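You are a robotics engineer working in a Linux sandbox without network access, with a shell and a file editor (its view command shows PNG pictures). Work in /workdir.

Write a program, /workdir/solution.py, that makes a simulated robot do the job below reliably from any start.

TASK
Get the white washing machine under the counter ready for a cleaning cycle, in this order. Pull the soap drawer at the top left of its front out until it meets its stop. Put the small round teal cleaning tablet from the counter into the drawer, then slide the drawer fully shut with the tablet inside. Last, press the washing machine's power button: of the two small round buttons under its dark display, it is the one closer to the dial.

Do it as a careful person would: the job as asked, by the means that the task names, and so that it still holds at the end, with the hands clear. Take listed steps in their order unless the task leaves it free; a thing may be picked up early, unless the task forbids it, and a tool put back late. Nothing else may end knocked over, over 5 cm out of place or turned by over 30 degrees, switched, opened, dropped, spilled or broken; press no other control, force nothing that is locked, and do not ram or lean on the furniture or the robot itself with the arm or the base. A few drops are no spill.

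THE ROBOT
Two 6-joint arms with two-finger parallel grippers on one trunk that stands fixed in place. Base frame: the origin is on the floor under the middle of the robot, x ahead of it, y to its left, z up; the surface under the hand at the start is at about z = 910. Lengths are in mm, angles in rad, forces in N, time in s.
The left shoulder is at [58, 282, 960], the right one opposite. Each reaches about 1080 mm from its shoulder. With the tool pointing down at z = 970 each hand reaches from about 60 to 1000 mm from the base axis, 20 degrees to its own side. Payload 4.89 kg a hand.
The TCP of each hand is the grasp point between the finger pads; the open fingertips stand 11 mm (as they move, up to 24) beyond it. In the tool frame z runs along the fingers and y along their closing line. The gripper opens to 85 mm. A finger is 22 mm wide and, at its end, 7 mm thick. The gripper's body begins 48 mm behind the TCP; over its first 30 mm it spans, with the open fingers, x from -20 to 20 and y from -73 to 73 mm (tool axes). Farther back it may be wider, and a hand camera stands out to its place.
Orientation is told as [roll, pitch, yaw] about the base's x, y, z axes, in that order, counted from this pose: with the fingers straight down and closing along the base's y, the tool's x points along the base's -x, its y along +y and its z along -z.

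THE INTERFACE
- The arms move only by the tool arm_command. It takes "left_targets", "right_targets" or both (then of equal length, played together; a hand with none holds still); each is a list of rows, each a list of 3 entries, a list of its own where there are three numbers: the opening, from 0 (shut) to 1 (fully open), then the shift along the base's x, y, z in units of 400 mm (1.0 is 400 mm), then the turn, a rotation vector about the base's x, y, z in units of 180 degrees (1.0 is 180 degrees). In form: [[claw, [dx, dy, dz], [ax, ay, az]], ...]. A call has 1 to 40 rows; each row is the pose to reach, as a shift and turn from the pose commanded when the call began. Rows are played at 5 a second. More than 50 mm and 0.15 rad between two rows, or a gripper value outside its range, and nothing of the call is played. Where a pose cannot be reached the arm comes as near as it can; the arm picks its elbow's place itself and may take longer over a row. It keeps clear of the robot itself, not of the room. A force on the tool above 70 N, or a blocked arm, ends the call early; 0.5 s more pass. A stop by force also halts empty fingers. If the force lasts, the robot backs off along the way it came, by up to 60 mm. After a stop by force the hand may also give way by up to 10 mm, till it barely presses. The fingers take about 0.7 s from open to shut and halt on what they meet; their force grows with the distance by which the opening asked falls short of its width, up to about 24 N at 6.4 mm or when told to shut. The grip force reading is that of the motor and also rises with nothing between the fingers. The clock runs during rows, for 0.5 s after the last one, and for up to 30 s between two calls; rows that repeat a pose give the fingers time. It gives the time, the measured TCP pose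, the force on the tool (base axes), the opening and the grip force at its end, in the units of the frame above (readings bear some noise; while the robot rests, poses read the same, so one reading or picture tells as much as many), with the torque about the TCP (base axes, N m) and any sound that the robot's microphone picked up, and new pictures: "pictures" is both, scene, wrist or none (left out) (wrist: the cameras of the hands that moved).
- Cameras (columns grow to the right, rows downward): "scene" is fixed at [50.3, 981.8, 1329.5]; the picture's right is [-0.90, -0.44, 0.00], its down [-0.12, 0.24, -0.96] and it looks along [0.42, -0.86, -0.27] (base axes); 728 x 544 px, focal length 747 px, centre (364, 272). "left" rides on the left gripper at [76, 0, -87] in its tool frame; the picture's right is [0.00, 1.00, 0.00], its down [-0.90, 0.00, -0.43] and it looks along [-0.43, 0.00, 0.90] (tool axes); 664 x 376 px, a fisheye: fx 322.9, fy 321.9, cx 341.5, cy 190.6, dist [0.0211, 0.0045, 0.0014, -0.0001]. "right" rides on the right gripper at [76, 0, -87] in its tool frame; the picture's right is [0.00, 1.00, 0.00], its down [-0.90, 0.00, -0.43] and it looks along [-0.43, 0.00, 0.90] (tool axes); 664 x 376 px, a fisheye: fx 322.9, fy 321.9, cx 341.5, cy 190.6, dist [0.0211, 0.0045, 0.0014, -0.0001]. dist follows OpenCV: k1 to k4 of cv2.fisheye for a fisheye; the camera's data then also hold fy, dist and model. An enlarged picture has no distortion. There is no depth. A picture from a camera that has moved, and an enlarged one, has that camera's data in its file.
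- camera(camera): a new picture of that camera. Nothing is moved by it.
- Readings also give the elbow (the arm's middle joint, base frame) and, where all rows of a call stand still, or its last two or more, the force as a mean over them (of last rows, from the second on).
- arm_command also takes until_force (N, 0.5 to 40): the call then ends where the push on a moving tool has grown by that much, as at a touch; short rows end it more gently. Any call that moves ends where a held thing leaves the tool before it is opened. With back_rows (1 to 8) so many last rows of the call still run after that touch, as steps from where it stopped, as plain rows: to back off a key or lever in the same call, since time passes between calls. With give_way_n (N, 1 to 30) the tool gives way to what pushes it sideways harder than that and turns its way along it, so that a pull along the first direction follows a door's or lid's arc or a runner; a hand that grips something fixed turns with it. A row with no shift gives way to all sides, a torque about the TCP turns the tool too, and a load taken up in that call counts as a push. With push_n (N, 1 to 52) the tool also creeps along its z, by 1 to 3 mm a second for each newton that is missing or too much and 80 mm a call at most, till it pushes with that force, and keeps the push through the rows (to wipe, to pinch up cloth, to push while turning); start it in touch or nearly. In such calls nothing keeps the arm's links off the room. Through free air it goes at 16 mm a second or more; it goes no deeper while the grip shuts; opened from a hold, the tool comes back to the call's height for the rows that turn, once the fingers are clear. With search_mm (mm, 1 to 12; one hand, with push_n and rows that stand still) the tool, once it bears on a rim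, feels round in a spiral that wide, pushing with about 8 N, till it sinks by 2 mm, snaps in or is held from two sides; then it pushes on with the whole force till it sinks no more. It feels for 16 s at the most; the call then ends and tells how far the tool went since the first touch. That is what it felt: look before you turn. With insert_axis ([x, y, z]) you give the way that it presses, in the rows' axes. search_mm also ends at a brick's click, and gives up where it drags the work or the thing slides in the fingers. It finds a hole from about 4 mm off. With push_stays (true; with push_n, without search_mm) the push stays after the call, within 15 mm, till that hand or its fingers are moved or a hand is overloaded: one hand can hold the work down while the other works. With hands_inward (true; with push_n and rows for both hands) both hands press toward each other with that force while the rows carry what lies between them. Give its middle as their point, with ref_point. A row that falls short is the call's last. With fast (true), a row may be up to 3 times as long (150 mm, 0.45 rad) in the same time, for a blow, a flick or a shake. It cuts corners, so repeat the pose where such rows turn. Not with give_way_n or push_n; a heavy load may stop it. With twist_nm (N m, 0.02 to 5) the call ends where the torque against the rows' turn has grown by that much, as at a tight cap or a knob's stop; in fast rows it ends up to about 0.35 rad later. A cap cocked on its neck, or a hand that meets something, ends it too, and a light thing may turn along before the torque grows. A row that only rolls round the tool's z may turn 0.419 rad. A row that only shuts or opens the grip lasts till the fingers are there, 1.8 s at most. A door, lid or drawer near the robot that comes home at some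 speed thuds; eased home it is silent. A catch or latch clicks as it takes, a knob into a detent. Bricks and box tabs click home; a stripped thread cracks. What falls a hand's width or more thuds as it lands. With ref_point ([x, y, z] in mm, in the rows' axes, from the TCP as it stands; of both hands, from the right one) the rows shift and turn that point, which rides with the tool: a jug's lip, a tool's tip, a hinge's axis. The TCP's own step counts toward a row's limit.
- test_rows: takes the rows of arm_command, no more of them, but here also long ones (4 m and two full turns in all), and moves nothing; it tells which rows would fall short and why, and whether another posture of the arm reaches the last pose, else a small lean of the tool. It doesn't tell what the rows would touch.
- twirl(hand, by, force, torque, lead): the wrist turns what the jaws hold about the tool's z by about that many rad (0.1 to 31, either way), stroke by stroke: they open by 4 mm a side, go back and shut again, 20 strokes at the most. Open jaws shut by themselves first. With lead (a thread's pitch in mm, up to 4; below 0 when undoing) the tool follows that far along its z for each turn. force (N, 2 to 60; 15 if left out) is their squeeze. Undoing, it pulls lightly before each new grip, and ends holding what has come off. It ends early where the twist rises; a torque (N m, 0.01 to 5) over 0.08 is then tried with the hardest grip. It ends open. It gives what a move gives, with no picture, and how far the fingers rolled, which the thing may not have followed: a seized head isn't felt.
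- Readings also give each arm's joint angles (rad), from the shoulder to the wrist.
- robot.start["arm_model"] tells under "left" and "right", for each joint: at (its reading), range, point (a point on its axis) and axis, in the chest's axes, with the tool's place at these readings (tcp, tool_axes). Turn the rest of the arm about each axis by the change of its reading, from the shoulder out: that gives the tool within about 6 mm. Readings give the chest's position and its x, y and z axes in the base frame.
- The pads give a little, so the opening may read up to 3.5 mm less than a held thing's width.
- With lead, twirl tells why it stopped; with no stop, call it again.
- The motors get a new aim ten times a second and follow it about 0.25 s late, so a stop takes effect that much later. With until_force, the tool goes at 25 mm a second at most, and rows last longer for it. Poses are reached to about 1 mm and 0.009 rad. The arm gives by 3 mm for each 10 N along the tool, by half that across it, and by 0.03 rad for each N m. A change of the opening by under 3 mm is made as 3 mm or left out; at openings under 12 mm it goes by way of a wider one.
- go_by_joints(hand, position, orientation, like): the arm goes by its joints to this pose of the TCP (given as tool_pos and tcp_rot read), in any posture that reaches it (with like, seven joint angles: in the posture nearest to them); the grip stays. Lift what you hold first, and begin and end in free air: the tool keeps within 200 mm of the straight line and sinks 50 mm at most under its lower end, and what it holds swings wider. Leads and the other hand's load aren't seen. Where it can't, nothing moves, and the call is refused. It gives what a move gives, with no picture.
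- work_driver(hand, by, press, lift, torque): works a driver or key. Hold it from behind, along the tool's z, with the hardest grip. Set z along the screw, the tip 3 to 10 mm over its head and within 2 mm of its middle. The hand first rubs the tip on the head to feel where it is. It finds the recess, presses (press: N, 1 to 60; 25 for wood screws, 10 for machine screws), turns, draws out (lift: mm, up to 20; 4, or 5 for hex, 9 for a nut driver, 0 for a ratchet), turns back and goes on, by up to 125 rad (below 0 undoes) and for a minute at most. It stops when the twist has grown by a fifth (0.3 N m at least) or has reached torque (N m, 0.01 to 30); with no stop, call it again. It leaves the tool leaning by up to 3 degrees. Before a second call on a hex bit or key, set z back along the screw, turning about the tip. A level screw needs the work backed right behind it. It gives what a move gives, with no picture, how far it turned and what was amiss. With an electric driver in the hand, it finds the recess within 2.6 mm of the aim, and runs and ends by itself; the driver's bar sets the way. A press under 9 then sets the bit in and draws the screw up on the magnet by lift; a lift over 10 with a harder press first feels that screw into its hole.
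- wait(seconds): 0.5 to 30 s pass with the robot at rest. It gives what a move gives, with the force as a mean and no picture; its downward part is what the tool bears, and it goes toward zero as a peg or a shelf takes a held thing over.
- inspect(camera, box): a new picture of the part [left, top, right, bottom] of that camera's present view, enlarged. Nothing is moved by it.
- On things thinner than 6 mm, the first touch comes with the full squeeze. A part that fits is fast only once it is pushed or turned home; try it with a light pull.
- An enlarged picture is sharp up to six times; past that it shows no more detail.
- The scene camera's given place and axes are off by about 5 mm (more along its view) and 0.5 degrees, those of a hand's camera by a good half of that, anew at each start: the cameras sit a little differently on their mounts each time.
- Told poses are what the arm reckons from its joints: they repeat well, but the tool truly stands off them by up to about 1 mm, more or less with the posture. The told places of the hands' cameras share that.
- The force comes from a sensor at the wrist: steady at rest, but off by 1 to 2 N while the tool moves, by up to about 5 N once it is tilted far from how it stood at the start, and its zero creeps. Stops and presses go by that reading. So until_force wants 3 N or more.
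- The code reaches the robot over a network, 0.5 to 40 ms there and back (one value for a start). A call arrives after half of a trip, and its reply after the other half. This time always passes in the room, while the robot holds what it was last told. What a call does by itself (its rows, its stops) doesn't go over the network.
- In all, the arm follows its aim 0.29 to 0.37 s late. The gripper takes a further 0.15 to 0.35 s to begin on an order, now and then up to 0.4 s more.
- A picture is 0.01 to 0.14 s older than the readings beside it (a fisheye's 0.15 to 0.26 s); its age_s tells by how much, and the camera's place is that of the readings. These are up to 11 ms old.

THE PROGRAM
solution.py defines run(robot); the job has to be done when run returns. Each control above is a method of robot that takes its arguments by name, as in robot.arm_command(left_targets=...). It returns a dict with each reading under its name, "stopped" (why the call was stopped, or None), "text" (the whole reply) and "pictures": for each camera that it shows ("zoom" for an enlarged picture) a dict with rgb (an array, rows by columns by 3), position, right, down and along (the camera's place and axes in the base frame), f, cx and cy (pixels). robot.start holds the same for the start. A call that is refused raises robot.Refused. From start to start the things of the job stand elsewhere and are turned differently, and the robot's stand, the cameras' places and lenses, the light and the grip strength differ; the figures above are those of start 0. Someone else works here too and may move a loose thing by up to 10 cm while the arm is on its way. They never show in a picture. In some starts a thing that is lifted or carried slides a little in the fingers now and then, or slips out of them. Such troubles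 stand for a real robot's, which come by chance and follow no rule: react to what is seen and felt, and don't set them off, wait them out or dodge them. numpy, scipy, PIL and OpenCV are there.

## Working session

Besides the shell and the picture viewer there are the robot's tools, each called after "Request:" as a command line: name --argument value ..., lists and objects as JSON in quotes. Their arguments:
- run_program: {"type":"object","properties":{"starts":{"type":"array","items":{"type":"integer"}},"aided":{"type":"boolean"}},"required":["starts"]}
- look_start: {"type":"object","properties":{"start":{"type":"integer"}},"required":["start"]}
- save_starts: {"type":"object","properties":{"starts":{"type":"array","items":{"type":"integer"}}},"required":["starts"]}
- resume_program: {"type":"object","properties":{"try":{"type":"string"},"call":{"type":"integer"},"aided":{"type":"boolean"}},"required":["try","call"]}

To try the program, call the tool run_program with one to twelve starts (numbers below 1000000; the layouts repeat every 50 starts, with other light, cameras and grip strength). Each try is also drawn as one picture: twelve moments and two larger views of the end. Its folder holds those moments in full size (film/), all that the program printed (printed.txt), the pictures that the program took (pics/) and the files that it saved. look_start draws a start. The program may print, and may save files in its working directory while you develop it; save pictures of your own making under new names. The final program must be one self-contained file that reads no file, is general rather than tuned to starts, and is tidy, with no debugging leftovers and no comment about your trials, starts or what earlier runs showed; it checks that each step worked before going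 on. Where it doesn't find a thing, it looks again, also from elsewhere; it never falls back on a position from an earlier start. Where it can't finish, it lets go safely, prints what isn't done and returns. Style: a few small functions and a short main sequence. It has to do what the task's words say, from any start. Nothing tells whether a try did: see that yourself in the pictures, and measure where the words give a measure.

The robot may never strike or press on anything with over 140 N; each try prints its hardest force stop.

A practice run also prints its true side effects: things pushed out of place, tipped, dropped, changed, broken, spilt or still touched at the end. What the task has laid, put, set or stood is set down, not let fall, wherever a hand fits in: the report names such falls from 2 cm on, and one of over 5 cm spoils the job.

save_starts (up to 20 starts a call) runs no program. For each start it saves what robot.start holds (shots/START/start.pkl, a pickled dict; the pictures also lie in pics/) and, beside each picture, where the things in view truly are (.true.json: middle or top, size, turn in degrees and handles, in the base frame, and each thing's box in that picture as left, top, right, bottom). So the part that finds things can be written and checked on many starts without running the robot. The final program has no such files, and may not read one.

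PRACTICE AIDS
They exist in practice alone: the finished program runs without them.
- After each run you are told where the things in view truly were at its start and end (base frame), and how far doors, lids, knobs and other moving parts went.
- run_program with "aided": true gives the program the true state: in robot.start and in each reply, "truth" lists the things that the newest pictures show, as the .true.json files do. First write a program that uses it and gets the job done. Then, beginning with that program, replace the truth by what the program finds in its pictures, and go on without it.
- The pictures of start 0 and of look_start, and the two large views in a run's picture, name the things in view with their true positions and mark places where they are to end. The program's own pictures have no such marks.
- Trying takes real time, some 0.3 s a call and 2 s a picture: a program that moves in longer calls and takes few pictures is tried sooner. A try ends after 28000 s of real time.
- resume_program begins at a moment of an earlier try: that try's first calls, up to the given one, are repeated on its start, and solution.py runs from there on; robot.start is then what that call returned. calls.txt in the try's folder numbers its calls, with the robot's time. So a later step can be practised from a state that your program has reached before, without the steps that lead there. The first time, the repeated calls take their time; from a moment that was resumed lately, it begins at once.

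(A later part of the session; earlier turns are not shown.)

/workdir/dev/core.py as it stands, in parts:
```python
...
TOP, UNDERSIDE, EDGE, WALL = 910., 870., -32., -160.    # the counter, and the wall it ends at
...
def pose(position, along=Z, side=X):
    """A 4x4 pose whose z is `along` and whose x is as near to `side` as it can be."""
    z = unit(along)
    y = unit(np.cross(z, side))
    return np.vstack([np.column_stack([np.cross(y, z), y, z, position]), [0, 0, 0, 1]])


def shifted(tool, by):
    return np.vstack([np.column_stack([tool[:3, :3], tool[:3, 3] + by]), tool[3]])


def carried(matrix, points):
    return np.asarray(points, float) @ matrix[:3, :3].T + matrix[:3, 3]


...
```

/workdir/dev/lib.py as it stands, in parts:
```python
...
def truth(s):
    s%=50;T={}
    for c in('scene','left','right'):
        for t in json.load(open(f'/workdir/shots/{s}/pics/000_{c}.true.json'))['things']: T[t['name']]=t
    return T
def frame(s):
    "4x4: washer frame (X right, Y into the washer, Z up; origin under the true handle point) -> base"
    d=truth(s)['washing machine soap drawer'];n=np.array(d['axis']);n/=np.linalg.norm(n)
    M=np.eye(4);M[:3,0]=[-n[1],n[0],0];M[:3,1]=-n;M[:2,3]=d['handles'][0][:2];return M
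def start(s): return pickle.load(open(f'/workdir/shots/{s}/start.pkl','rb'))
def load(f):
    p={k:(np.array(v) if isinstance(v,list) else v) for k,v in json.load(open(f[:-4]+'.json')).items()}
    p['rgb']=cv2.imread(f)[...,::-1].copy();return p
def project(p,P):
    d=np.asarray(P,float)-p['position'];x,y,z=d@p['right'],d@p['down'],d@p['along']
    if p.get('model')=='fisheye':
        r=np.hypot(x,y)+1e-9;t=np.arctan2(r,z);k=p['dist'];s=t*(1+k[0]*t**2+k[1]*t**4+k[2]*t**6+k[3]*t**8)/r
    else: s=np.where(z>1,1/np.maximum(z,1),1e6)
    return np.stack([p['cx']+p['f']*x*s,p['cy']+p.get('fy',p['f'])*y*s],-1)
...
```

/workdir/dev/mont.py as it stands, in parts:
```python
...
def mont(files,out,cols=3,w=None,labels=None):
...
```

View /workdir/dev/m1.png

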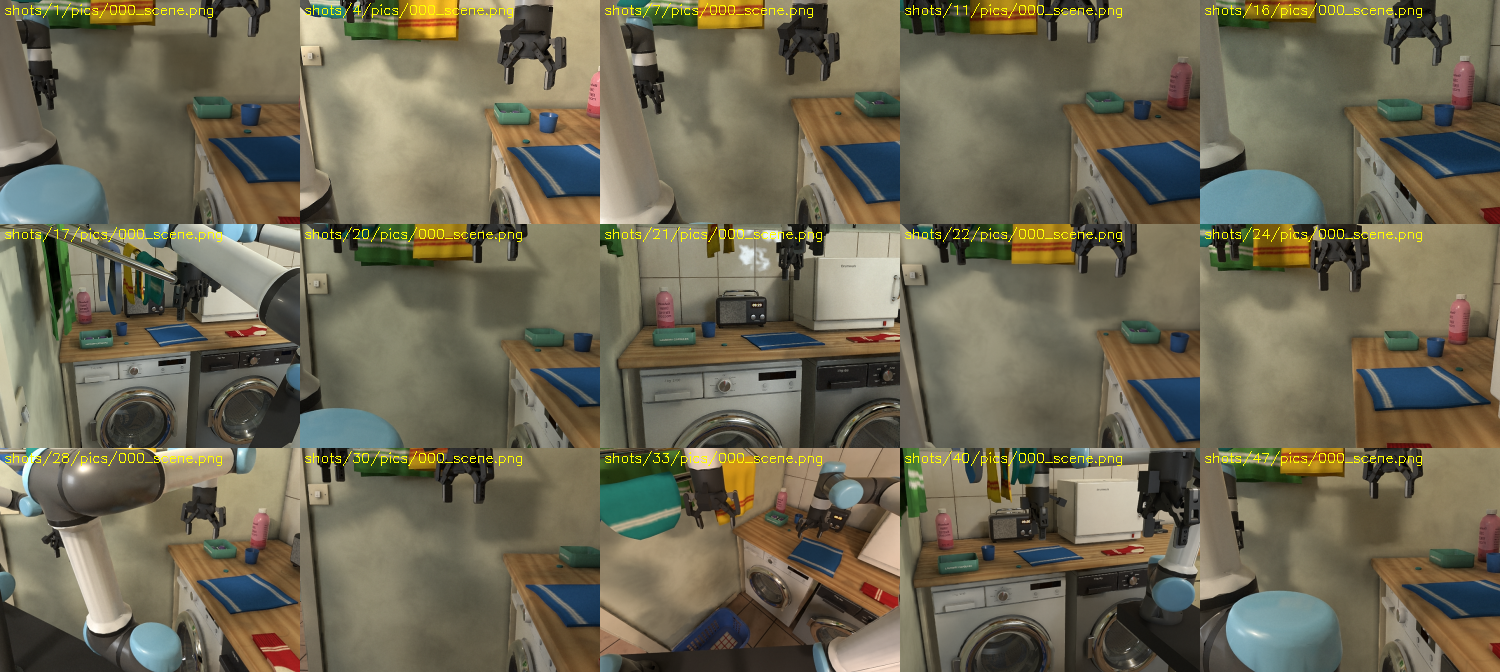

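View /workdir/dev/m2.png

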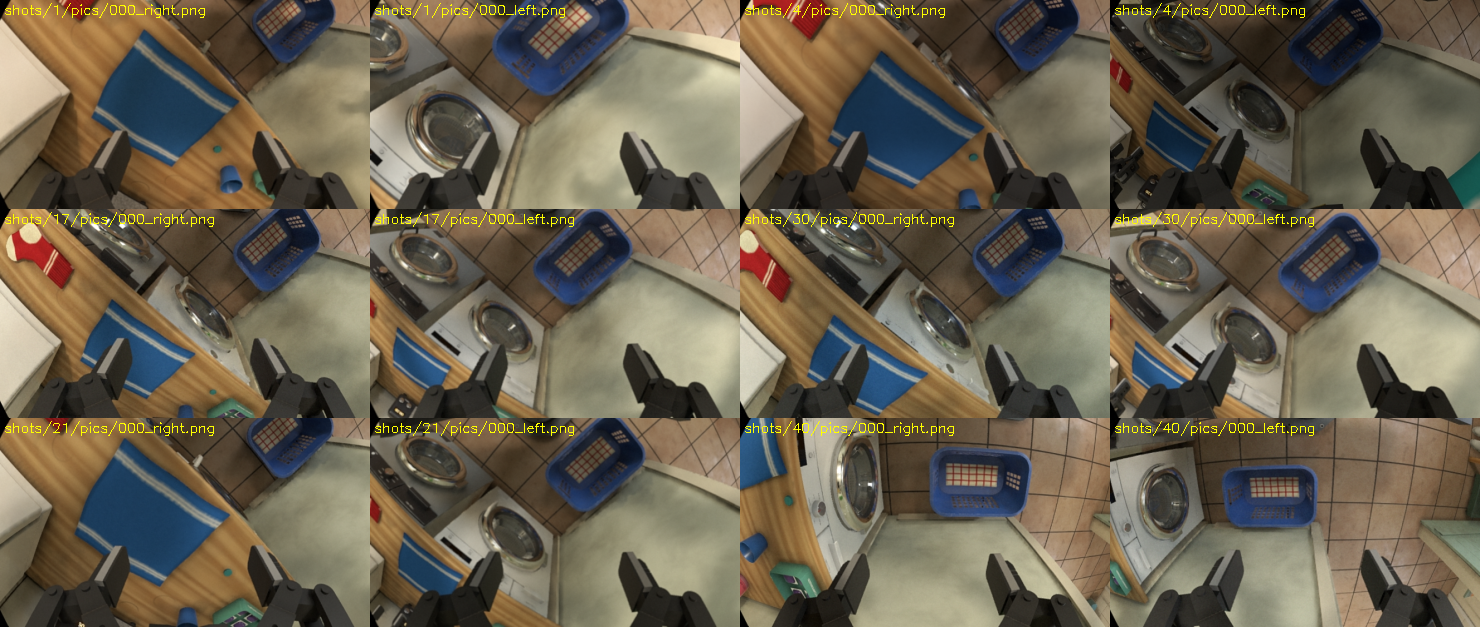

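```bash
cd /workdir/dev && cat > c1.py <<'E'
from lib import *
import matplotlib
E
python3 c1.py 2>&1 | tail -1; cat > c1.py <<'E'
from lib import *
import sys
def samp(p,M,P):
    uv=project(p,np.array(P,float)@M[:3,:3].T+M[:3,3]);h,w=p['rgb'].shape[:2]
    ok=(uv[:,0]>5)&(uv[:,0]<w-5)&(uv[:,1]>5)&(uv[:,1]<(h-5 if 'model' not in p else h*.6));uv=uv[ok].astype(int)
    return p['rgb'][uv[:,1],uv[:,0]]
G=lambda xs,ys,zs:np.stack(np.meshgrid(xs,ys,zs),-1).reshape(-1,3)
R={'wood':G(np.arange(-140,1000,10),[-20,-10,0],[910]),'wall':G([-160],np.arange(-400,-50,10),np.arange(400,1000,30)),'washer':G(np.arange(-90,470,10),[25],[690,700,735]),'floor':G(np.arange(350,700,10),np.arange(-250,-60,10),[0])}
out={k:[] for k in list(R)+['tablet','tub','cup']}
for s in range(50):
    st=start(s);M=frame(s);T=truth(s)
    for c,p in st['pictures'].items():
        for k,P in R.items():
            v=samp(p,M,P)
            if len(v)>40: out[k].append(np.median(v,0))
        for t in json.load(open(f'../shots/{s}/pics/000_{c}.true.json'))['things']:
            for k,n,dz in(('tablet','cleaning tablet',4),('tub','capsule tub',0),('cup','dosing cup',0)):
                if t['name']==n:
                    v=samp(p,np.eye(4),[np.array(t['centre'])+[0,0,dz]])
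                    if len(v): out[k].append(v[0])
for k,v in out.items():
    v=np.array(v,np.float32);hsv=cv2.cvtColor(v[None]/255,cv2.COLOR_RGB2HSV)[0]
    print(k,len(v),*[f'{n} {np.percentile(hsv[:,i],[0,5,25,50,75,95,100]).round(2 if i else 0)}' for i,n in enumerate('HSV')])
print({k:(v if k!='rgb' else v.shape) for k,v in start(3)['pictures']['right'].items()})
print({(s,start(s)['pictures']['scene'].get('model'),str(start(s)['pictures']['scene'].get('dist'))) for s in range(50) if 'dist' in start(s)['pictures']['scene']})
E
python3 c1.py
```

```text
ModuleNotFoundError: No module named 'matplotlib'
wood 127 H [22. 28. 29. 32. 33. 36. 49.] S [0.41 0.45 0.5  0.53 0.55 0.57 0.61] V [0.31 0.4  0.45 0.49 0.54 0.65 0.76]
wall 124 H [ 36.  39.  45.  49.  51.  68. 104.] S [0.16 0.18 0.22 0.24 0.27 0.34 0.59] V [0.23 0.37 0.44 0.48 0.53 0.59 0.76]
washer 119 H [  7.  19.  34.  41.  50. 202. 347.] S [0.05 0.07 0.1  0.14 0.31 0.55 0.66] V [0.28 0.33 0.48 0.55 0.6  0.7  0.75]
floor 104 H [ 25.  29.  31.  32.  33.  43. 218.] S [0.23 0.37 0.41 0.43 0.44 0.53 0.62] V [0.16 0.24 0.29 0.33 0.38 0.56 0.61]
tablet 54 H [ 28.  32.  41. 107. 161. 170. 182.] S [0.19 0.21 0.32 0.45 0.51 0.56 0.65] V [0.13 0.21 0.25 0.32 0.38 0.48 0.58]
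tub 3 H [143. 143. 145. 148. 211. 262. 274.] S [0.36 0.36 0.37 0.37 0.37 0.37 0.37] V [0.23 0.24 0.29 0.36 0.4  0.42 0.43]
cup 16 H [210. 211. 212. 214. 214. 215. 216.] S [0.51 0.54 0.6  0.62 0.64 0.67 0.69] V [0.29 0.29 0.32 0.35 0.36 0.39 0.41]
{'position': array([ 516.1, -410.8, 1195.3]), 'right': array([1.2e-03, 1.0e+00, 7.0e-04]), 'down': array([ 0.9024, -0.0014,  0.4309]), 'along': array([ 4.309e-01,  1.000e-04, -9.024e-01]), 'f': 322.9, 'cx': 341.5, 'cy': 190.6, 'fy': 321.9, 'dist': array([ 0.0211,  0.0045,  0.0014, -0.0001]), 'model': 'fisheye', 'age_s': 0.175, 'rgb': (376, 664, 3)}
set()
```

```bash
cd /workdir/dev && cat > vis.py <<'E'


class View:
    """A picture with its camera, placed in the given frame."""

    def __init__(self, picture, frame=np.eye(4)):
        self.lens, self.rgb = picture, np.asarray(picture["rgb"], np.float32) / 255
        self.eye = carried(np.linalg.inv(frame), picture["position"])
        self.axes = frame[:3, :3].T @ np.column_stack([picture[k] for k in ("right", "down", "along")])

    def colours(self, points):
        """The colours at a grid of points; NaN where the picture doesn't show them."""
        x, y, z = np.moveaxis((points - self.eye) @ self.axes, -1, 0)
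        off = np.hypot(x, y) + 1e-9
        angle = np.minimum(np.arctan2(off, z), 1.5)
        if self.lens.get("model") == "fisheye":
            scale = angle * np.polyval([*self.lens["dist"][::-1], 1], angle ** 2) / off
        else:
            scale = np.tan(angle) / off
        columns = self.lens["cx"] - 0.5 + self.lens["f"] * x * scale
        rows = self.lens["cy"] - 0.5 + self.lens.get("fy", self.lens["f"]) * y * scale
        return cv2.remap(self.rgb, columns.astype(np.float32), rows.astype(np.float32), cv2.INTER_LINEAR,
                         borderValue=[np.nan] * 3)


def grid(xs, ys, zs):
    """The points of a plane: two of the arguments are ranges, which become the rows and the columns."""
    return np.stack(np.meshgrid(xs, ys, zs, indexing="ij"), -1).squeeze().astype(float)


def hsv(colours):
    return np.moveaxis(cv2.cvtColor(np.nan_to_num(colours), cv2.COLOR_RGB2HSV), -1, 0)


def woodiness(colours):
    """From 1 for the colour of the counter's wood to 0 for others."""
    hue, saturation, _ = hsv(colours)
    return np.clip((saturation - 0.28) / 0.16, 0, 1) * (np.abs(hue - 29) < 15)


def locate_counter(views):
    """The washer's frame, roughly: from the corner that the counter's front edge makes with the wall."""
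    step, votes = 8., 0
    span = np.arange(-1800, 1800, step)
    for view in views:
        faces = [view.colours(grid(span, span, z)) for z in (TOP, UNDERSIDE)]
        seen = np.isfinite(faces).all((0, -1))
        votes = votes + seen * (2 * np.minimum(*map(woodiness, faces)) - 1)
    place = grid(np.arange(WALL - 80, 900, step), np.arange(EDGE - 64, 200, step), 0)
    beyond = np.maximum(WALL - place[..., 0] - 1, EDGE - place[..., 1] - 1)
    corner = (np.where(beyond < 0, 1, -1) * (beyond > -65)).astype(np.float32)
    corner -= corner.mean() * np.abs(corner)
    best = (-np.inf, None)
    for turn in np.radians(np.arange(-200, 20, 1.5)):
        frame = pose([0, 0, 0], Z, [np.cos(turn), np.sin(turn), 0])
        where = ((carried(frame, grid(span, span, 0)) - span[0]) / step).astype(np.float32)
        turned = cv2.remap(votes.astype(np.float32), where[..., 1], where[..., 0], cv2.INTER_LINEAR)
        _, score, _, (column, row) = cv2.minMaxLoc(cv2.matchTemplate(turned, corner, cv2.TM_CCORR))
        if score > best[0]:
            best = score, shifted(frame, frame[:3, :3] @ ([span[row], span[column], 0] - place[0, 0]))
    return best[1], best[0] / np.abs(corner).sum()
E
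cat > v1.py <<'E'
import sys,time;exec(open('core.py').read()+open('vis.py').read())
import lib
print({(p['f'],p['rgb'].shape,p.get('model'),p['cx']) for s in range(50) for c,p in lib.start(s)['pictures'].items() if c!='scene'})
for s in range(50):
    t=time.time();F,sc=locate_counter([View(p) for p in lib.start(s)['pictures'].values()]);D=np.linalg.inv(lib.frame(s))@F
    print(s,(carried(D,[300,0,0])-[300,0,0])[:2].round(),round(np.degrees(np.arctan2(D[1,0],D[0,0])),1),round(sc,2),end=' | ' if s%3<2 else '\n')
print(time.time()-t)
E
python3 v1.py
```

```text
{(322.9, (376, 664, 3), 'fisheye', 341.5)}
0 [ 29. -14.] -2.0 0.94 | 1 [-114.   15.] -29.0 0.53 | 2 [-11.   4.] -0.5 0.93
3 [-3.  4.] -0.5 0.88 | 4 [-49.  -7.] 1.0 0.84 | 5 [247.  -1.] 1.0 1.06
6 [ 5. -5.] -2.0 0.9 | 7 [5. 4.] -0.5 0.94 | 8 [-10.   4.] -2.0 1.38
9 [101.   3.] -0.5 0.78 | 10 [-11.   4.] -0.5 0.86 | 11 [-8.  2.] -0.5 1.39
12 [5. 4.] -0.5 0.92 | 13 [-10.   4.] -2.0 1.48 | 14 [8. 2.] -0.5 1.19
15 [-11.  -4.] -2.0 0.67 | 16 [-3.  4.] -0.5 1.12 | 17 [-7.  9.] -0.5 1.47
18 [ -5. 381.] 70.0 0.91 | 19 [77.  7.] 1.0 0.9 | 20 [-6.  3.] -0.5 1.41
21 [  1. 442.] 82.0 1.03 | 22 [-8.  2.] -0.5 1.26 | 23 [-75.   5.] -0.5 0.93
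24 [ 8. -3.] -0.5 1.23 | 25 [-3. -5.] -2.0 1.44 | 26 [-91.   5.] -0.5 1.16
27 [ 0. 10.] -0.5 1.64 | 28 [-11.   4.] -0.5 0.94 | 29 [0. 2.] -0.5 1.06
30 [-22.   9.] -0.5 1.28 | 31 [-3. -5.] -2.0 1.41 | 32 [-11.   4.] -0.5 1.53
33 [310. 433.] 92.5 1.01 | 34 [-8.  5.] -0.5 1.53 | 35 [-42.  13.] -2.0 1.11
36 [29. -4.] -0.5 0.9 | 37 [-16.  10.] -0.5 1.46 | 38 [-22.  12.] -0.5 1.14
39 [-14.  15.] -2.0 1.17 | 40 [7. 6.] -0.5 0.99 | 41 [5. 4.] -0.5 1.12
42 [-66. 417.] 92.5 0.98 | 43 [ 5. -5.] -2.0 1.07 | 44 [-42.  13.] -2.0 1.04
45 [-35. -12.] -2.0 0.98 | 46 [237.   2.] -0.5 0.64 | 47 [13.  4.] -0.5 0.91
48 [-58. 431.] 91.0 1.16 | 49 [45. -4.] -0.5 0.82 | 0.8847815990447998
```

```bash
cd /workdir/dev && python3 - <<'E'
s=open('vis.py').read()
a=s.index('def locate_counter')
s=s[:a]+'''def heading_frame(position, degrees):
    return pose(position, Z, [np.cos(np.radians(degrees)), np.sin(np.radians(degrees)), 0])


def slab(views, frame, xs, ys):
    """For each view: 1 where the wooden counter can be, -1 where it can't, and 0 where nothing is seen."""
    faces = np.array([[view.colours(carried(frame, grid(xs, ys, z))) for z in (TOP, UNDERSIDE)] for view in views])
    wood = np.array([np.minimum(*map(woodiness, pair)) for pair in faces])
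    return np.isfinite(faces).all((1, -1)) * (2 * wood - 1)


def locate_counter(views):
    """The washer's frame, roughly: from the counter's front edge and its end at the wall."""
    xs, ys = np.arange(-1600, 1600, 16.), np.arange(100, 1400, 6.)

    def edge(turn):
        votes = slab(views, heading_frame([0, 0, 0], turn), xs, ys)
        rise = cv2.blur(votes.reshape(-1, len(ys)), (7, 1)).reshape(votes.shape)
        rise = (np.maximum(rise[..., 8:], 0) * np.maximum(rise[..., 8:] - rise[..., :-8], 0) ** 2).sum((0, 1))
        return rise.max(), turn, ys[rise.argmax() + 4]

    turn = max(map(edge, np.arange(-200, 20, 2.)))[1]
    strength, turn, distance = max(map(edge, turn + np.arange(-2, 2, 0.25)))
    frame = heading_frame([0, 0, 0], turn)
    xs = np.arange(-1600, 1600, 4.)
    wood = slab(views, frame, xs, distance + np.arange(10, 100, 5.)).max(0) > 0.5
    run = np.convolve(wood.mean(1) > 0.3, np.ones(10), "valid") == 10
    return shifted(frame, frame[:3, :3] @ [xs[run.argmax()] - WALL, distance - EDGE, 0]), strength
'''
open('vis.py','w').write(s)
E
sed -i '/^print({/d' v1.py; python3 v1.py
```

```text
0 [-13.  -9.] -0.3 207.33 | 1 [-43. 154.] -22.0 114.28 | 2 [-11.   7.] 0.2 222.44
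3 [-2.  9.] -2.8 169.5 | 4 [10. -6.] 0.0 198.44 | 5 [8. 2.] -0.5 201.06
6 [9. 1.] 0.2 229.25 | 7 [ 9. -2.] -0.5 197.77 | 8 [-89.   8.] -1.0 341.06
9 [120.  -4.] 0.0 184.45 | 10 [-8.  8.] 0.0 193.37 | 11 [-4.  2.] -0.5 357.29
12 [-340.    8.] 0.0 235.36 | 13 [-92.   6.] -0.7 336.98 | 14 [-2.  5.] -1.0 271.62
15 [-74. 199.] -25.3 145.58 | 16 [-1.  3.] -0.3 317.49 | 17 [-11.  11.] -0.3 320.01
18 [862. 251.] 43.0 125.96 | 19 [28.  8.] 0.0 211.97 | 20 [-9.  2.] -0.3 376.09
21 [ 0. 24.] -2.5 173.91 | 22 [0. 2.] -0.5 314.04 | 23 [-68.   2.] 0.0 232.3
24 [-3. -2.] -0.3 291.1 | 25 [-118.   10.] -1.2 302.23 | 26 [-115.    5.] -0.5 319.56
27 [-4.  8.] -0.5 417.38 | 28 [-9. -1.] 0.5 229.54 | 29 [10. -0.] 0.0 285.48
30 [-17.   6.] -0.3 313.59 | 31 [-8. -1.] -0.7 360.54 | 32 [-8.  8.] 0.0 390.87
33 [-350.   21.] -1.2 235.94 | 34 [-8.  5.] -0.5 415.69 | 35 [-36.  18.] -0.7 240.44
36 [20. -7.] 0.8 155.94 | 37 [-17.   4.] -0.7 304.34 | 38 [103.   6.] -1.2 274.87
39 [-11.  24.] -1.5 264.25 | 40 [3. 4.] -0.5 204.49 | 41 [ 3. 10.] -1.7 185.22
42 [-287.   -1.] 0.2 224.92 | 43 [-372.   10.] -0.7 279.93 | 44 [-36.  12.] -0.7 210.09
45 [-32.  -4.] 0.0 257.35 | 46 [233.   2.] 0.2 136.03 | 47 [16.  2.] 0.0 190.23
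48 [3. 3.] -0.3 299.9 | 49 [31. -0.] 0.5 208.51 | 1.9624528884887695
```

```bash
cd /workdir/dev && cat > v2.py <<'E'
import sys,time;exec(open('core.py').read()+open('vis.py').read())
import lib;from mont import mont
ims=[];L=[]
for s in map(int,sys.argv[1:]):
    F=lib.frame(s)
    for c,p in lib.start(s)['pictures'].items():
        v=View(p);g=carried(F,grid(np.arange(-500,1100,6.),np.arange(-500,600,6.),TOP))
        col=np.nan_to_num(v.colours(g))[...,::-1].transpose(1,0,2)[::-1]
        w=slab([v],F,np.arange(-500,1100,6.),np.arange(-500,600,6.))[0].T[::-1]
        im=np.hstack([col*255*1.2,np.repeat((w[...,None]+1)*127,3,-1)]).clip(0,255).astype(np.uint8).copy()
        for o in(0,267): cv2.polylines(im,[np.array([[o+57,0],[o+57,105],[o+266,105]])],False,(0,0,255))
        ims.append(im);L.append(f'{s} {c}')
mont(ims,'m1.png',3,None,L)
E
python3 v2.py 1 15 18 12 33 46 9 26
```

```text
(no output)
```

View /workdir/dev/m1.png

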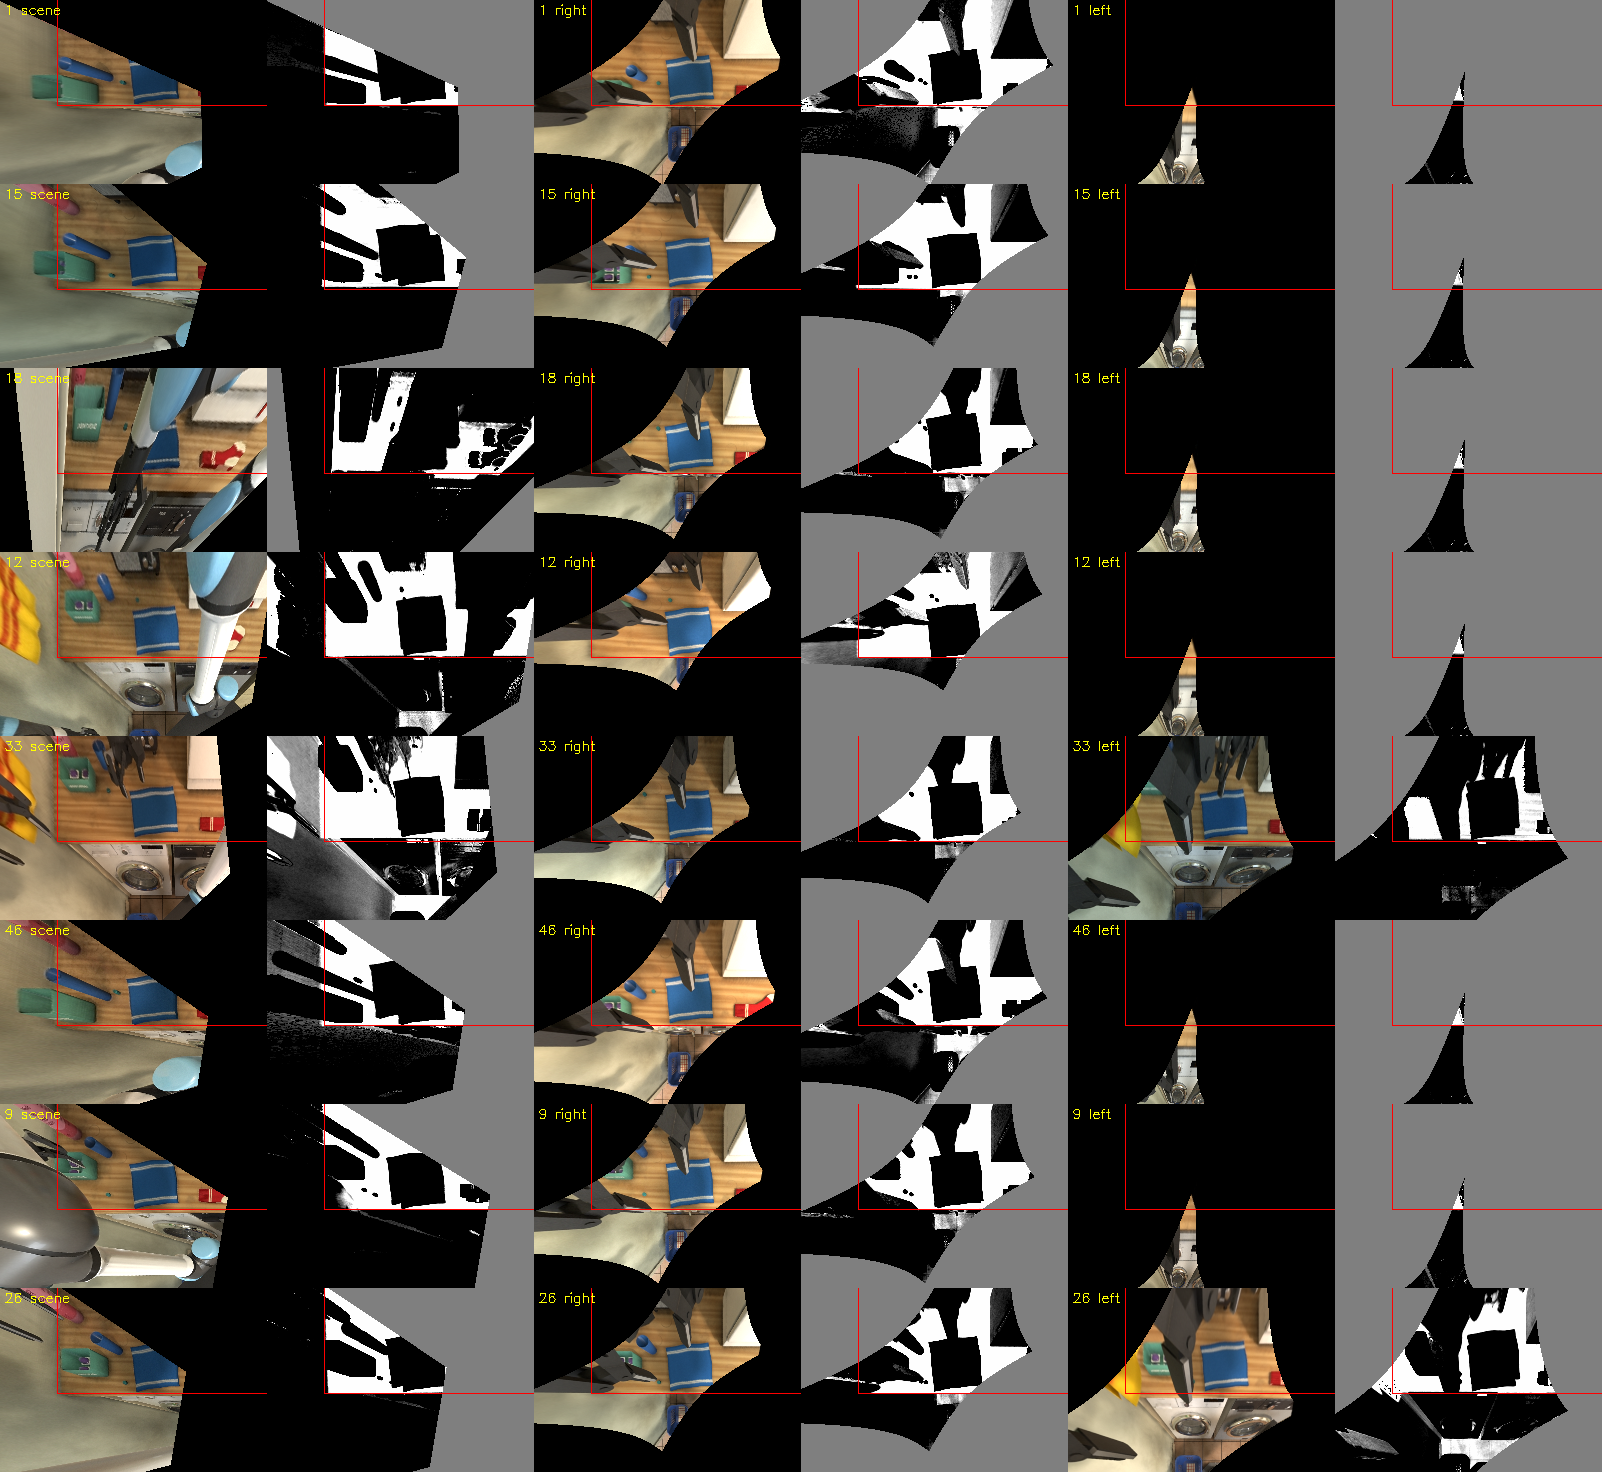

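Request:
save_starts --starts '[51,52,53,54,55,56,57,58,59,60,61,62,63,64,65,66,67,68,69,70]'

```text
shots/51: start.pkl, pics/000_scene.true.json, pics/000_right.true.json, pics/000_left.true.json
shots/52: start.pkl, pics/000_scene.true.json, pics/000_right.true.json, pics/000_left.true.json
shots/53: start.pkl, pics/000_scene.true.json, pics/000_right.true.json, pics/000_left.true.json
shots/54: start.pkl, pics/000_scene.true.json, pics/000_right.true.json, pics/000_left.true.json
shots/55: start.pkl, pics/000_scene.true.json, pics/000_right.true.json, pics/000_left.true.json
shots/56: start.pkl, pics/000_scene.true.json, pics/000_right.true.json, pics/000_left.true.json
shots/57: start.pkl, pics/000_scene.true.json, pics/000_right.true.json, pics/000_left.true.json
shots/58: start.pkl, pics/000_scene.true.json, pics/000_right.true.json, pics/000_left.true.json
shots/59: start.pkl, pics/000_scene.true.json, pics/000_right.true.json, pics/000_left.true.json
shots/60: start.pkl, pics/000_scene.true.json, pics/000_right.true.json, pics/000_left.true.json
shots/61: start.pkl, pics/000_scene.true.json, pics/000_right.true.json, pics/000_left.true.json
shots/62: start.pkl, pics/000_scene.true.json, pics/000_right.true.json, pics/000_left.true.json
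shots/63: start.pkl, pics/000_scene.true.json, pics/000_right.true.json, pics/000_left.true.json
shots/64: start.pkl, pics/000_scene.true.json, pics/000_right.true.json, pics/000_left.true.json
shots/65: start.pkl, pics/000_scene.true.json, pics/000_right.true.json, pics/000_left.true.json
shots/66: start.pkl, pics/000_scene.true.json, pics/000_right.true.json, pics/000_left.true.json
shots/67: start.pkl, pics/000_scene.true.json, pics/000_right.true.json, pics/000_left.true.json
shots/68: start.pkl, pics/000_scene.true.json, pics/000_right.true.json, pics/000_left.true.json
shots/69: start.pkl, pics/000_scene.true.json, pics/000_right.true.json, pics/000_left.true.json
shots/70: start.pkl, pics/000_scene.true.json, pics/000_right.true.json, pics/000_left.true.json
```

Request:
save_starts --starts '[71,72,73,74,75,76,77,78,79,80,81,82,83,84,85,86,87,89,90,91]'

```text
shots/71: start.pkl, pics/000_scene.true.json, pics/000_right.true.json, pics/000_left.true.json
shots/72: start.pkl, pics/000_scene.true.json, pics/000_right.true.json, pics/000_left.true.json
shots/73: start.pkl, pics/000_scene.true.json, pics/000_right.true.json, pics/000_left.true.json
shots/74: start.pkl, pics/000_scene.true.json, pics/000_right.true.json, pics/000_left.true.json
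shots/75: start.pkl, pics/000_scene.true.json, pics/000_right.true.json, pics/000_left.true.json
shots/76: start.pkl, pics/000_scene.true.json, pics/000_right.true.json, pics/000_left.true.json
shots/77: start.pkl, pics/000_scene.true.json, pics/000_right.true.json, pics/000_left.true.json
shots/78: start.pkl, pics/000_scene.true.json, pics/000_right.true.json, pics/000_left.true.json
shots/79: start.pkl, pics/000_scene.true.json, pics/000_right.true.json, pics/000_left.true.json
shots/80: start.pkl, pics/000_scene.true.json, pics/000_right.true.json, pics/000_left.true.json
shots/81: start.pkl, pics/000_scene.true.json, pics/000_right.true.json, pics/000_left.true.json
shots/82: start.pkl, pics/000_scene.true.json, pics/000_right.true.json, pics/000_left.true.json
shots/83: start.pkl, pics/000_scene.true.json, pics/000_right.true.json, pics/000_left.true.json
shots/84: start.pkl, pics/000_scene.true.json, pics/000_right.true.json, pics/000_left.true.json
shots/85: start.pkl, pics/000_scene.true.json, pics/000_right.true.json, pics/000_left.true.json
shots/86: start.pkl, pics/000_scene.true.json, pics/000_right.true.json, pics/000_left.true.json
shots/87: start.pkl, pics/000_scene.true.json, pics/000_right.true.json, pics/000_left.true.json
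shots/89: start.pkl, pics/000_scene.true.json, pics/000_right.true.json, pics/000_left.true.json
shots/90: start.pkl, pics/000_scene.true.json, pics/000_right.true.json, pics/000_left.true.json
shots/91: start.pkl, pics/000_scene.true.json, pics/000_right.true.json, pics/000_left.true.json
```

Request:
save_starts --starts '[92,93,94,95,96,97,98,99,101,109,115,118,121,133,140,146,151,190,196,240]'

```text
shots/92: start.pkl, pics/000_scene.true.json, pics/000_right.true.json, pics/000_left.true.json
shots/93: start.pkl, pics/000_scene.true.json, pics/000_right.true.json, pics/000_left.true.json
shots/94: start.pkl, pics/000_scene.true.json, pics/000_right.true.json, pics/000_left.true.json
shots/95: start.pkl, pics/000_scene.true.json, pics/000_right.true.json, pics/000_left.true.json
shots/96: start.pkl, pics/000_scene.true.json, pics/000_right.true.json, pics/000_left.true.json
shots/97: start.pkl, pics/000_scene.true.json, pics/000_right.true.json, pics/000_left.true.json
shots/98: start.pkl, pics/000_scene.true.json, pics/000_right.true.json, pics/000_left.true.json
shots/99: start.pkl, pics/000_scene.true.json, pics/000_right.true.json, pics/000_left.true.json
shots/101: start.pkl, pics/000_scene.true.json, pics/000_right.true.json, pics/000_left.true.json
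shots/109: start.pkl, pics/000_scene.true.json, pics/000_right.true.json, pics/000_left.true.json
shots/115: start.pkl, pics/000_scene.true.json, pics/000_right.true.json, pics/000_left.true.json
shots/118: start.pkl, pics/000_scene.true.json, pics/000_right.true.json, pics/000_left.true.json
shots/121: start.pkl, pics/000_scene.true.json, pics/000_right.true.json, pics/000_left.true.json
shots/133: start.pkl, pics/000_scene.true.json, pics/000_right.true.json, pics/000_left.true.json
shots/140: start.pkl, pics/000_scene.true.json, pics/000_right.true.json, pics/000_left.true.json
shots/146: start.pkl, pics/000_scene.true.json, pics/000_right.true.json, pics/000_left.true.json
shots/151: start.pkl, pics/000_scene.true.json, pics/000_right.true.json, pics/000_left.true.json
shots/190: start.pkl, pics/000_scene.true.json, pics/000_right.true.json, pics/000_left.true.json
shots/196: start.pkl, pics/000_scene.true.json, pics/000_right.true.json, pics/000_left.true.json
shots/240: start.pkl, pics/000_scene.true.json, pics/000_right.true.json, pics/000_left.true.json
```

```bash
cd /workdir/dev && cat > v3.py <<'E'
import sys,time,os;exec(open('core.py').read()+open('vis.py').read())
import lib
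def votes_of(views,frame,xs,ys,mode):
    faces=np.array([[v.colours(carried(frame,grid(xs,ys,z))) for z in(TOP,UNDERSIDE)] for v in views])
    out=[]
    for pair in faces:
        w=np.minimum(*map(woodiness,pair))
        plain=[]
        for f in pair:
            h,s,v=hsv(f);plain.append(np.clip((0.42-s)/0.12,0,1)*(v>mode))
        out.append(np.isfinite(pair).all((0,-1))*(w-np.maximum(*plain)))
    return np.array(out)
def loc(views,mode):
    xs,ys=np.arange(-1600,1600,16.),np.arange(0,1400,6.)
    V={t:votes_of(views,heading_frame([0,0,0],t),xs,ys,mode) for t in np.arange(-170,10,2.)}
    res=[]
    for n,kind in((8,0),(16,0),(25,0),(8,1),(16,1),(12,2)):
        best=[]
        for t,v in V.items():
            c=np.cumsum(v,-1);i=(c[...,2*n:]-c[...,n:-n])/n;o=(c[...,n:-n]-c[...,:-2*n])/n
            sc=(i-o).sum((0,1)) if kind==0 else (np.maximum(i,0)*np.maximum(-o,0)).sum((0,1)) if kind==1 else (np.maximum(i,0)*np.maximum(-o,0)).sum((0,1))+.25*(i-o).sum((0,1))
            best.append((sc.max(),t,ys[sc.argmax()+n]+3))
        res.append(max(best))
    return res
for mode in (0,.25):
  E=[];S=sorted(map(int,os.listdir('../shots')))
  for s in S:
    r=loc([View(p) for p in lib.start(s)['pictures'].values()],mode);M=lib.frame(s);e=[]
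    for sc,t,d in r:
        F=heading_frame([0,0,0],t);p=carried(M,[400,EDGE,0]);e.append([p@F[:3,1]-d,t-np.degrees(np.arctan2(M[1,0],M[0,0]))])
    E.append(e)
  E=np.array(E)
  for k in range(E.shape[1]):
    bad=(abs(E[:,k,0])>25)|(abs(E[:,k,1])>4);print(mode,k,'bad',[S[i] for i in np.where(bad)[0]],abs(E[~bad,k]).max(0).round(1),E[~bad,k].std(0).round(1))
E
time python3 v3.py
```

```text
0 0 bad [18, 40, 65, 90, 140, 190, 240] [20.1  3. ] [6.3 1.1]
0 1 bad [0, 3, 18, 40, 42, 49, 51, 52, 56, 65, 78, 90, 96, 140, 190, 196, 240] [20.  3.] [6.7 1.2]
0 2 bad [0, 3, 18, 36, 40, 46, 51, 65, 67, 89, 90, 96, 101, 140, 190, 196, 240] [19.4  3. ] [6.8 1.3]
0 3 bad [18, 40, 55, 65, 90, 140, 190, 240] [22.  3.] [6.5 1.1]
0 4 bad [18, 40, 55, 65, 82, 89, 90, 140, 190, 240] [23.4  3. ] [6.9 1.2]
0 5 bad [18, 40, 65, 90, 140, 190, 240] [20.  3.] [6.8 1.1]
0.25 0 bad [18, 40, 65, 89, 90, 140, 190, 240] [22.3  3. ] [6.4 1.3]
0.25 1 bad [0, 18, 21, 36, 40, 42, 48, 57, 65, 75, 81, 82, 89, 90, 91, 99, 115, 118, 133, 140, 190, 240] [22.3  3. ] [6.3 1.4]
0.25 2 bad [0, 4, 11, 13, 18, 22, 29, 34, 36, 38, 39, 40, 46, 48, 54, 57, 62, 65, 67, 79, 82, 86, 87, 89, 90, 97, 98, 99, 101, 109, 140, 190, 240] [22.3  3. ] [6.5 1.8]
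0.25 3 bad [3, 18, 40, 55, 65, 89, 90, 140, 190, 240] [20.  3.] [6.2 1. ]
0.25 4 bad [3, 18, 40, 55, 65, 67, 90, 140, 190, 240] [20.  3.] [6.6 1.1]
0.25 5 bad [18, 40, 42, 65, 90, 140, 190, 240] [20.  3.] [6.2 1.1]
real	8m33.535s
user	8m22.072s
sys	0m4.805s
```

```bash
cd /workdir/dev && cat > v4.py <<'E'
import sys,time,os,pickle;exec(open('core.py').read()+open('vis.py').read())
import lib
S=sorted(map(int,os.listdir('../shots')));step=6.;span=np.arange(-1500,1501,step)
D={}
for s in S:
    D[s]=[]
    for p in lib.start(s)['pictures'].values():
        v=View(p);pair=np.array([v.colours(grid(span,span,z)) for z in(TOP,UNDERSIDE)])
        D[s].append((v.eye,p['f'],np.nan_to_num(pair*255).astype(np.uint8),np.isfinite(pair).all((0,-1))))
pickle.dump(D,open('/tmp/D.pkl','wb'))
E
python3 v4.py; cat > v5.py <<'E'
import sys,time,os,pickle;exec(open('core.py').read()+open('vis.py').read())
import lib
D=pickle.load(open('/tmp/D.pkl','rb'));step=6.;span=np.arange(-1500,1501,step);G=grid(span,span,TOP)
def vmap(s,near,dark):
    tot=0
    for eye,f,pair,seen in D[s]:
        pair=pair.astype(np.float32)/255;w=np.minimum(*map(woodiness,pair))
        plain=np.maximum(*[np.clip((0.42-hsv(c)[1])/0.12,0,1)*(hsv(c)[2]>dark) for c in pair])
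        r=np.linalg.norm(G-eye,axis=-1);dens=f/r*np.sqrt(np.abs(eye[2]-TOP)/r)
        tot=tot+seen*(w-plain)*np.clip(dens/near,0,1)
    return tot
def loc(V,n):
    m=np.abs(V)>1e-3;P=G[m][:,:2];w=V[m];best=[]
    for t in np.arange(-225,45,1.5):
        y=P@[-np.sin(np.radians(t)),np.cos(np.radians(t))];k=(y>0)&(y<1400)
        c=np.cumsum(np.bincount((y[k]/4).astype(int),w[k],350));sc=c[2*n:]-2*c[n:-n]+c[:-2*n]
        best.append((sc.max(),t,(sc.argmax()+n+1)*4))
    b=max(best);second=max(x[0] for x in best if abs(x[1]-b[1])>12)
    return b,second/b[0]
for near,dark in((1e-3,0),(.3,0),(.6,0),(.6,.2)):
  V={s:vmap(s,near,dark) for s in D}
  for n in(6,12):
    E=[]
    for s in D:
        (sc,t,d),ratio=loc(V[s],n);M=lib.frame(s);F=heading_frame([0,0,0],t);p=carried(M,[400,EDGE,0])
        E.append([p@F[:3,1]-d,(t-np.degrees(np.arctan2(M[1,0],M[0,0]))+180)%360-180,ratio])
    E=np.array(E);bad=(abs(E[:,0])>25)|(abs(E[:,1])>4);print(near,dark,n,'bad',[list(D)[i] for i in np.where(bad)[0]],abs(E[~bad]).max(0).round(2),np.sort(E[:,2])[[-55,-10,-5]].round(2),flush=True)
E
time python3 v5.py
```

```text
0.001 0 6 bad [18, 65, 90] [15.54  3.    0.92] [0.38 0.72 0.84]
0.001 0 12 bad [18, 65, 90, 190] [21.07  3.    0.95] [0.5  0.78 0.81]
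0.3 0 6 bad [65, 90] [15.54  3.    0.96] [0.32 0.61 0.71]
0.3 0 12 bad [18, 65, 90, 190] [17.86  3.    0.79] [0.45 0.69 0.75]
0.6 0 6 bad [90] [15.54  3.    0.88] [0.33 0.56 0.69]
0.6 0 12 bad [18, 65, 90, 190] [21.07  3.    0.77] [0.46 0.66 0.77]
0.6 0.2 6 bad [90] [15.54  3.    0.72] [0.35 0.56 0.68]
0.6 0.2 12 bad [0, 90] [14.24  3.    0.99] [0.48 0.67 0.77]
real	1m4.874s
user	1m4.475s
sys	0m2.851s
```

```bash
cd /workdir/dev && cat > v6.py <<'E'
import sys,time;exec(open('core.py').read()+open('vis.py').read())
import lib;from mont import mont
ims=[];L=[]
for s in map(int,sys.argv[1:]):
    F=lib.frame(s)
    for c,p in lib.start(s)['pictures'].items():
        v=View(p,F);g=grid(np.arange(-400,1200,4.),20,np.arange(-100,950,4.))
        col=np.nan_to_num(v.colours(g))[...,::-1].transpose(1,0,2)[::-1]
        ims.append((col*255*1.2).clip(0,255).astype(np.uint8));L.append(f'{s} {c} {v.eye.round()}')
mont(ims,'m1.png',3,None,L)
E
python3 v6.py 90 65 18 33 30
```

```text
(no output)
```

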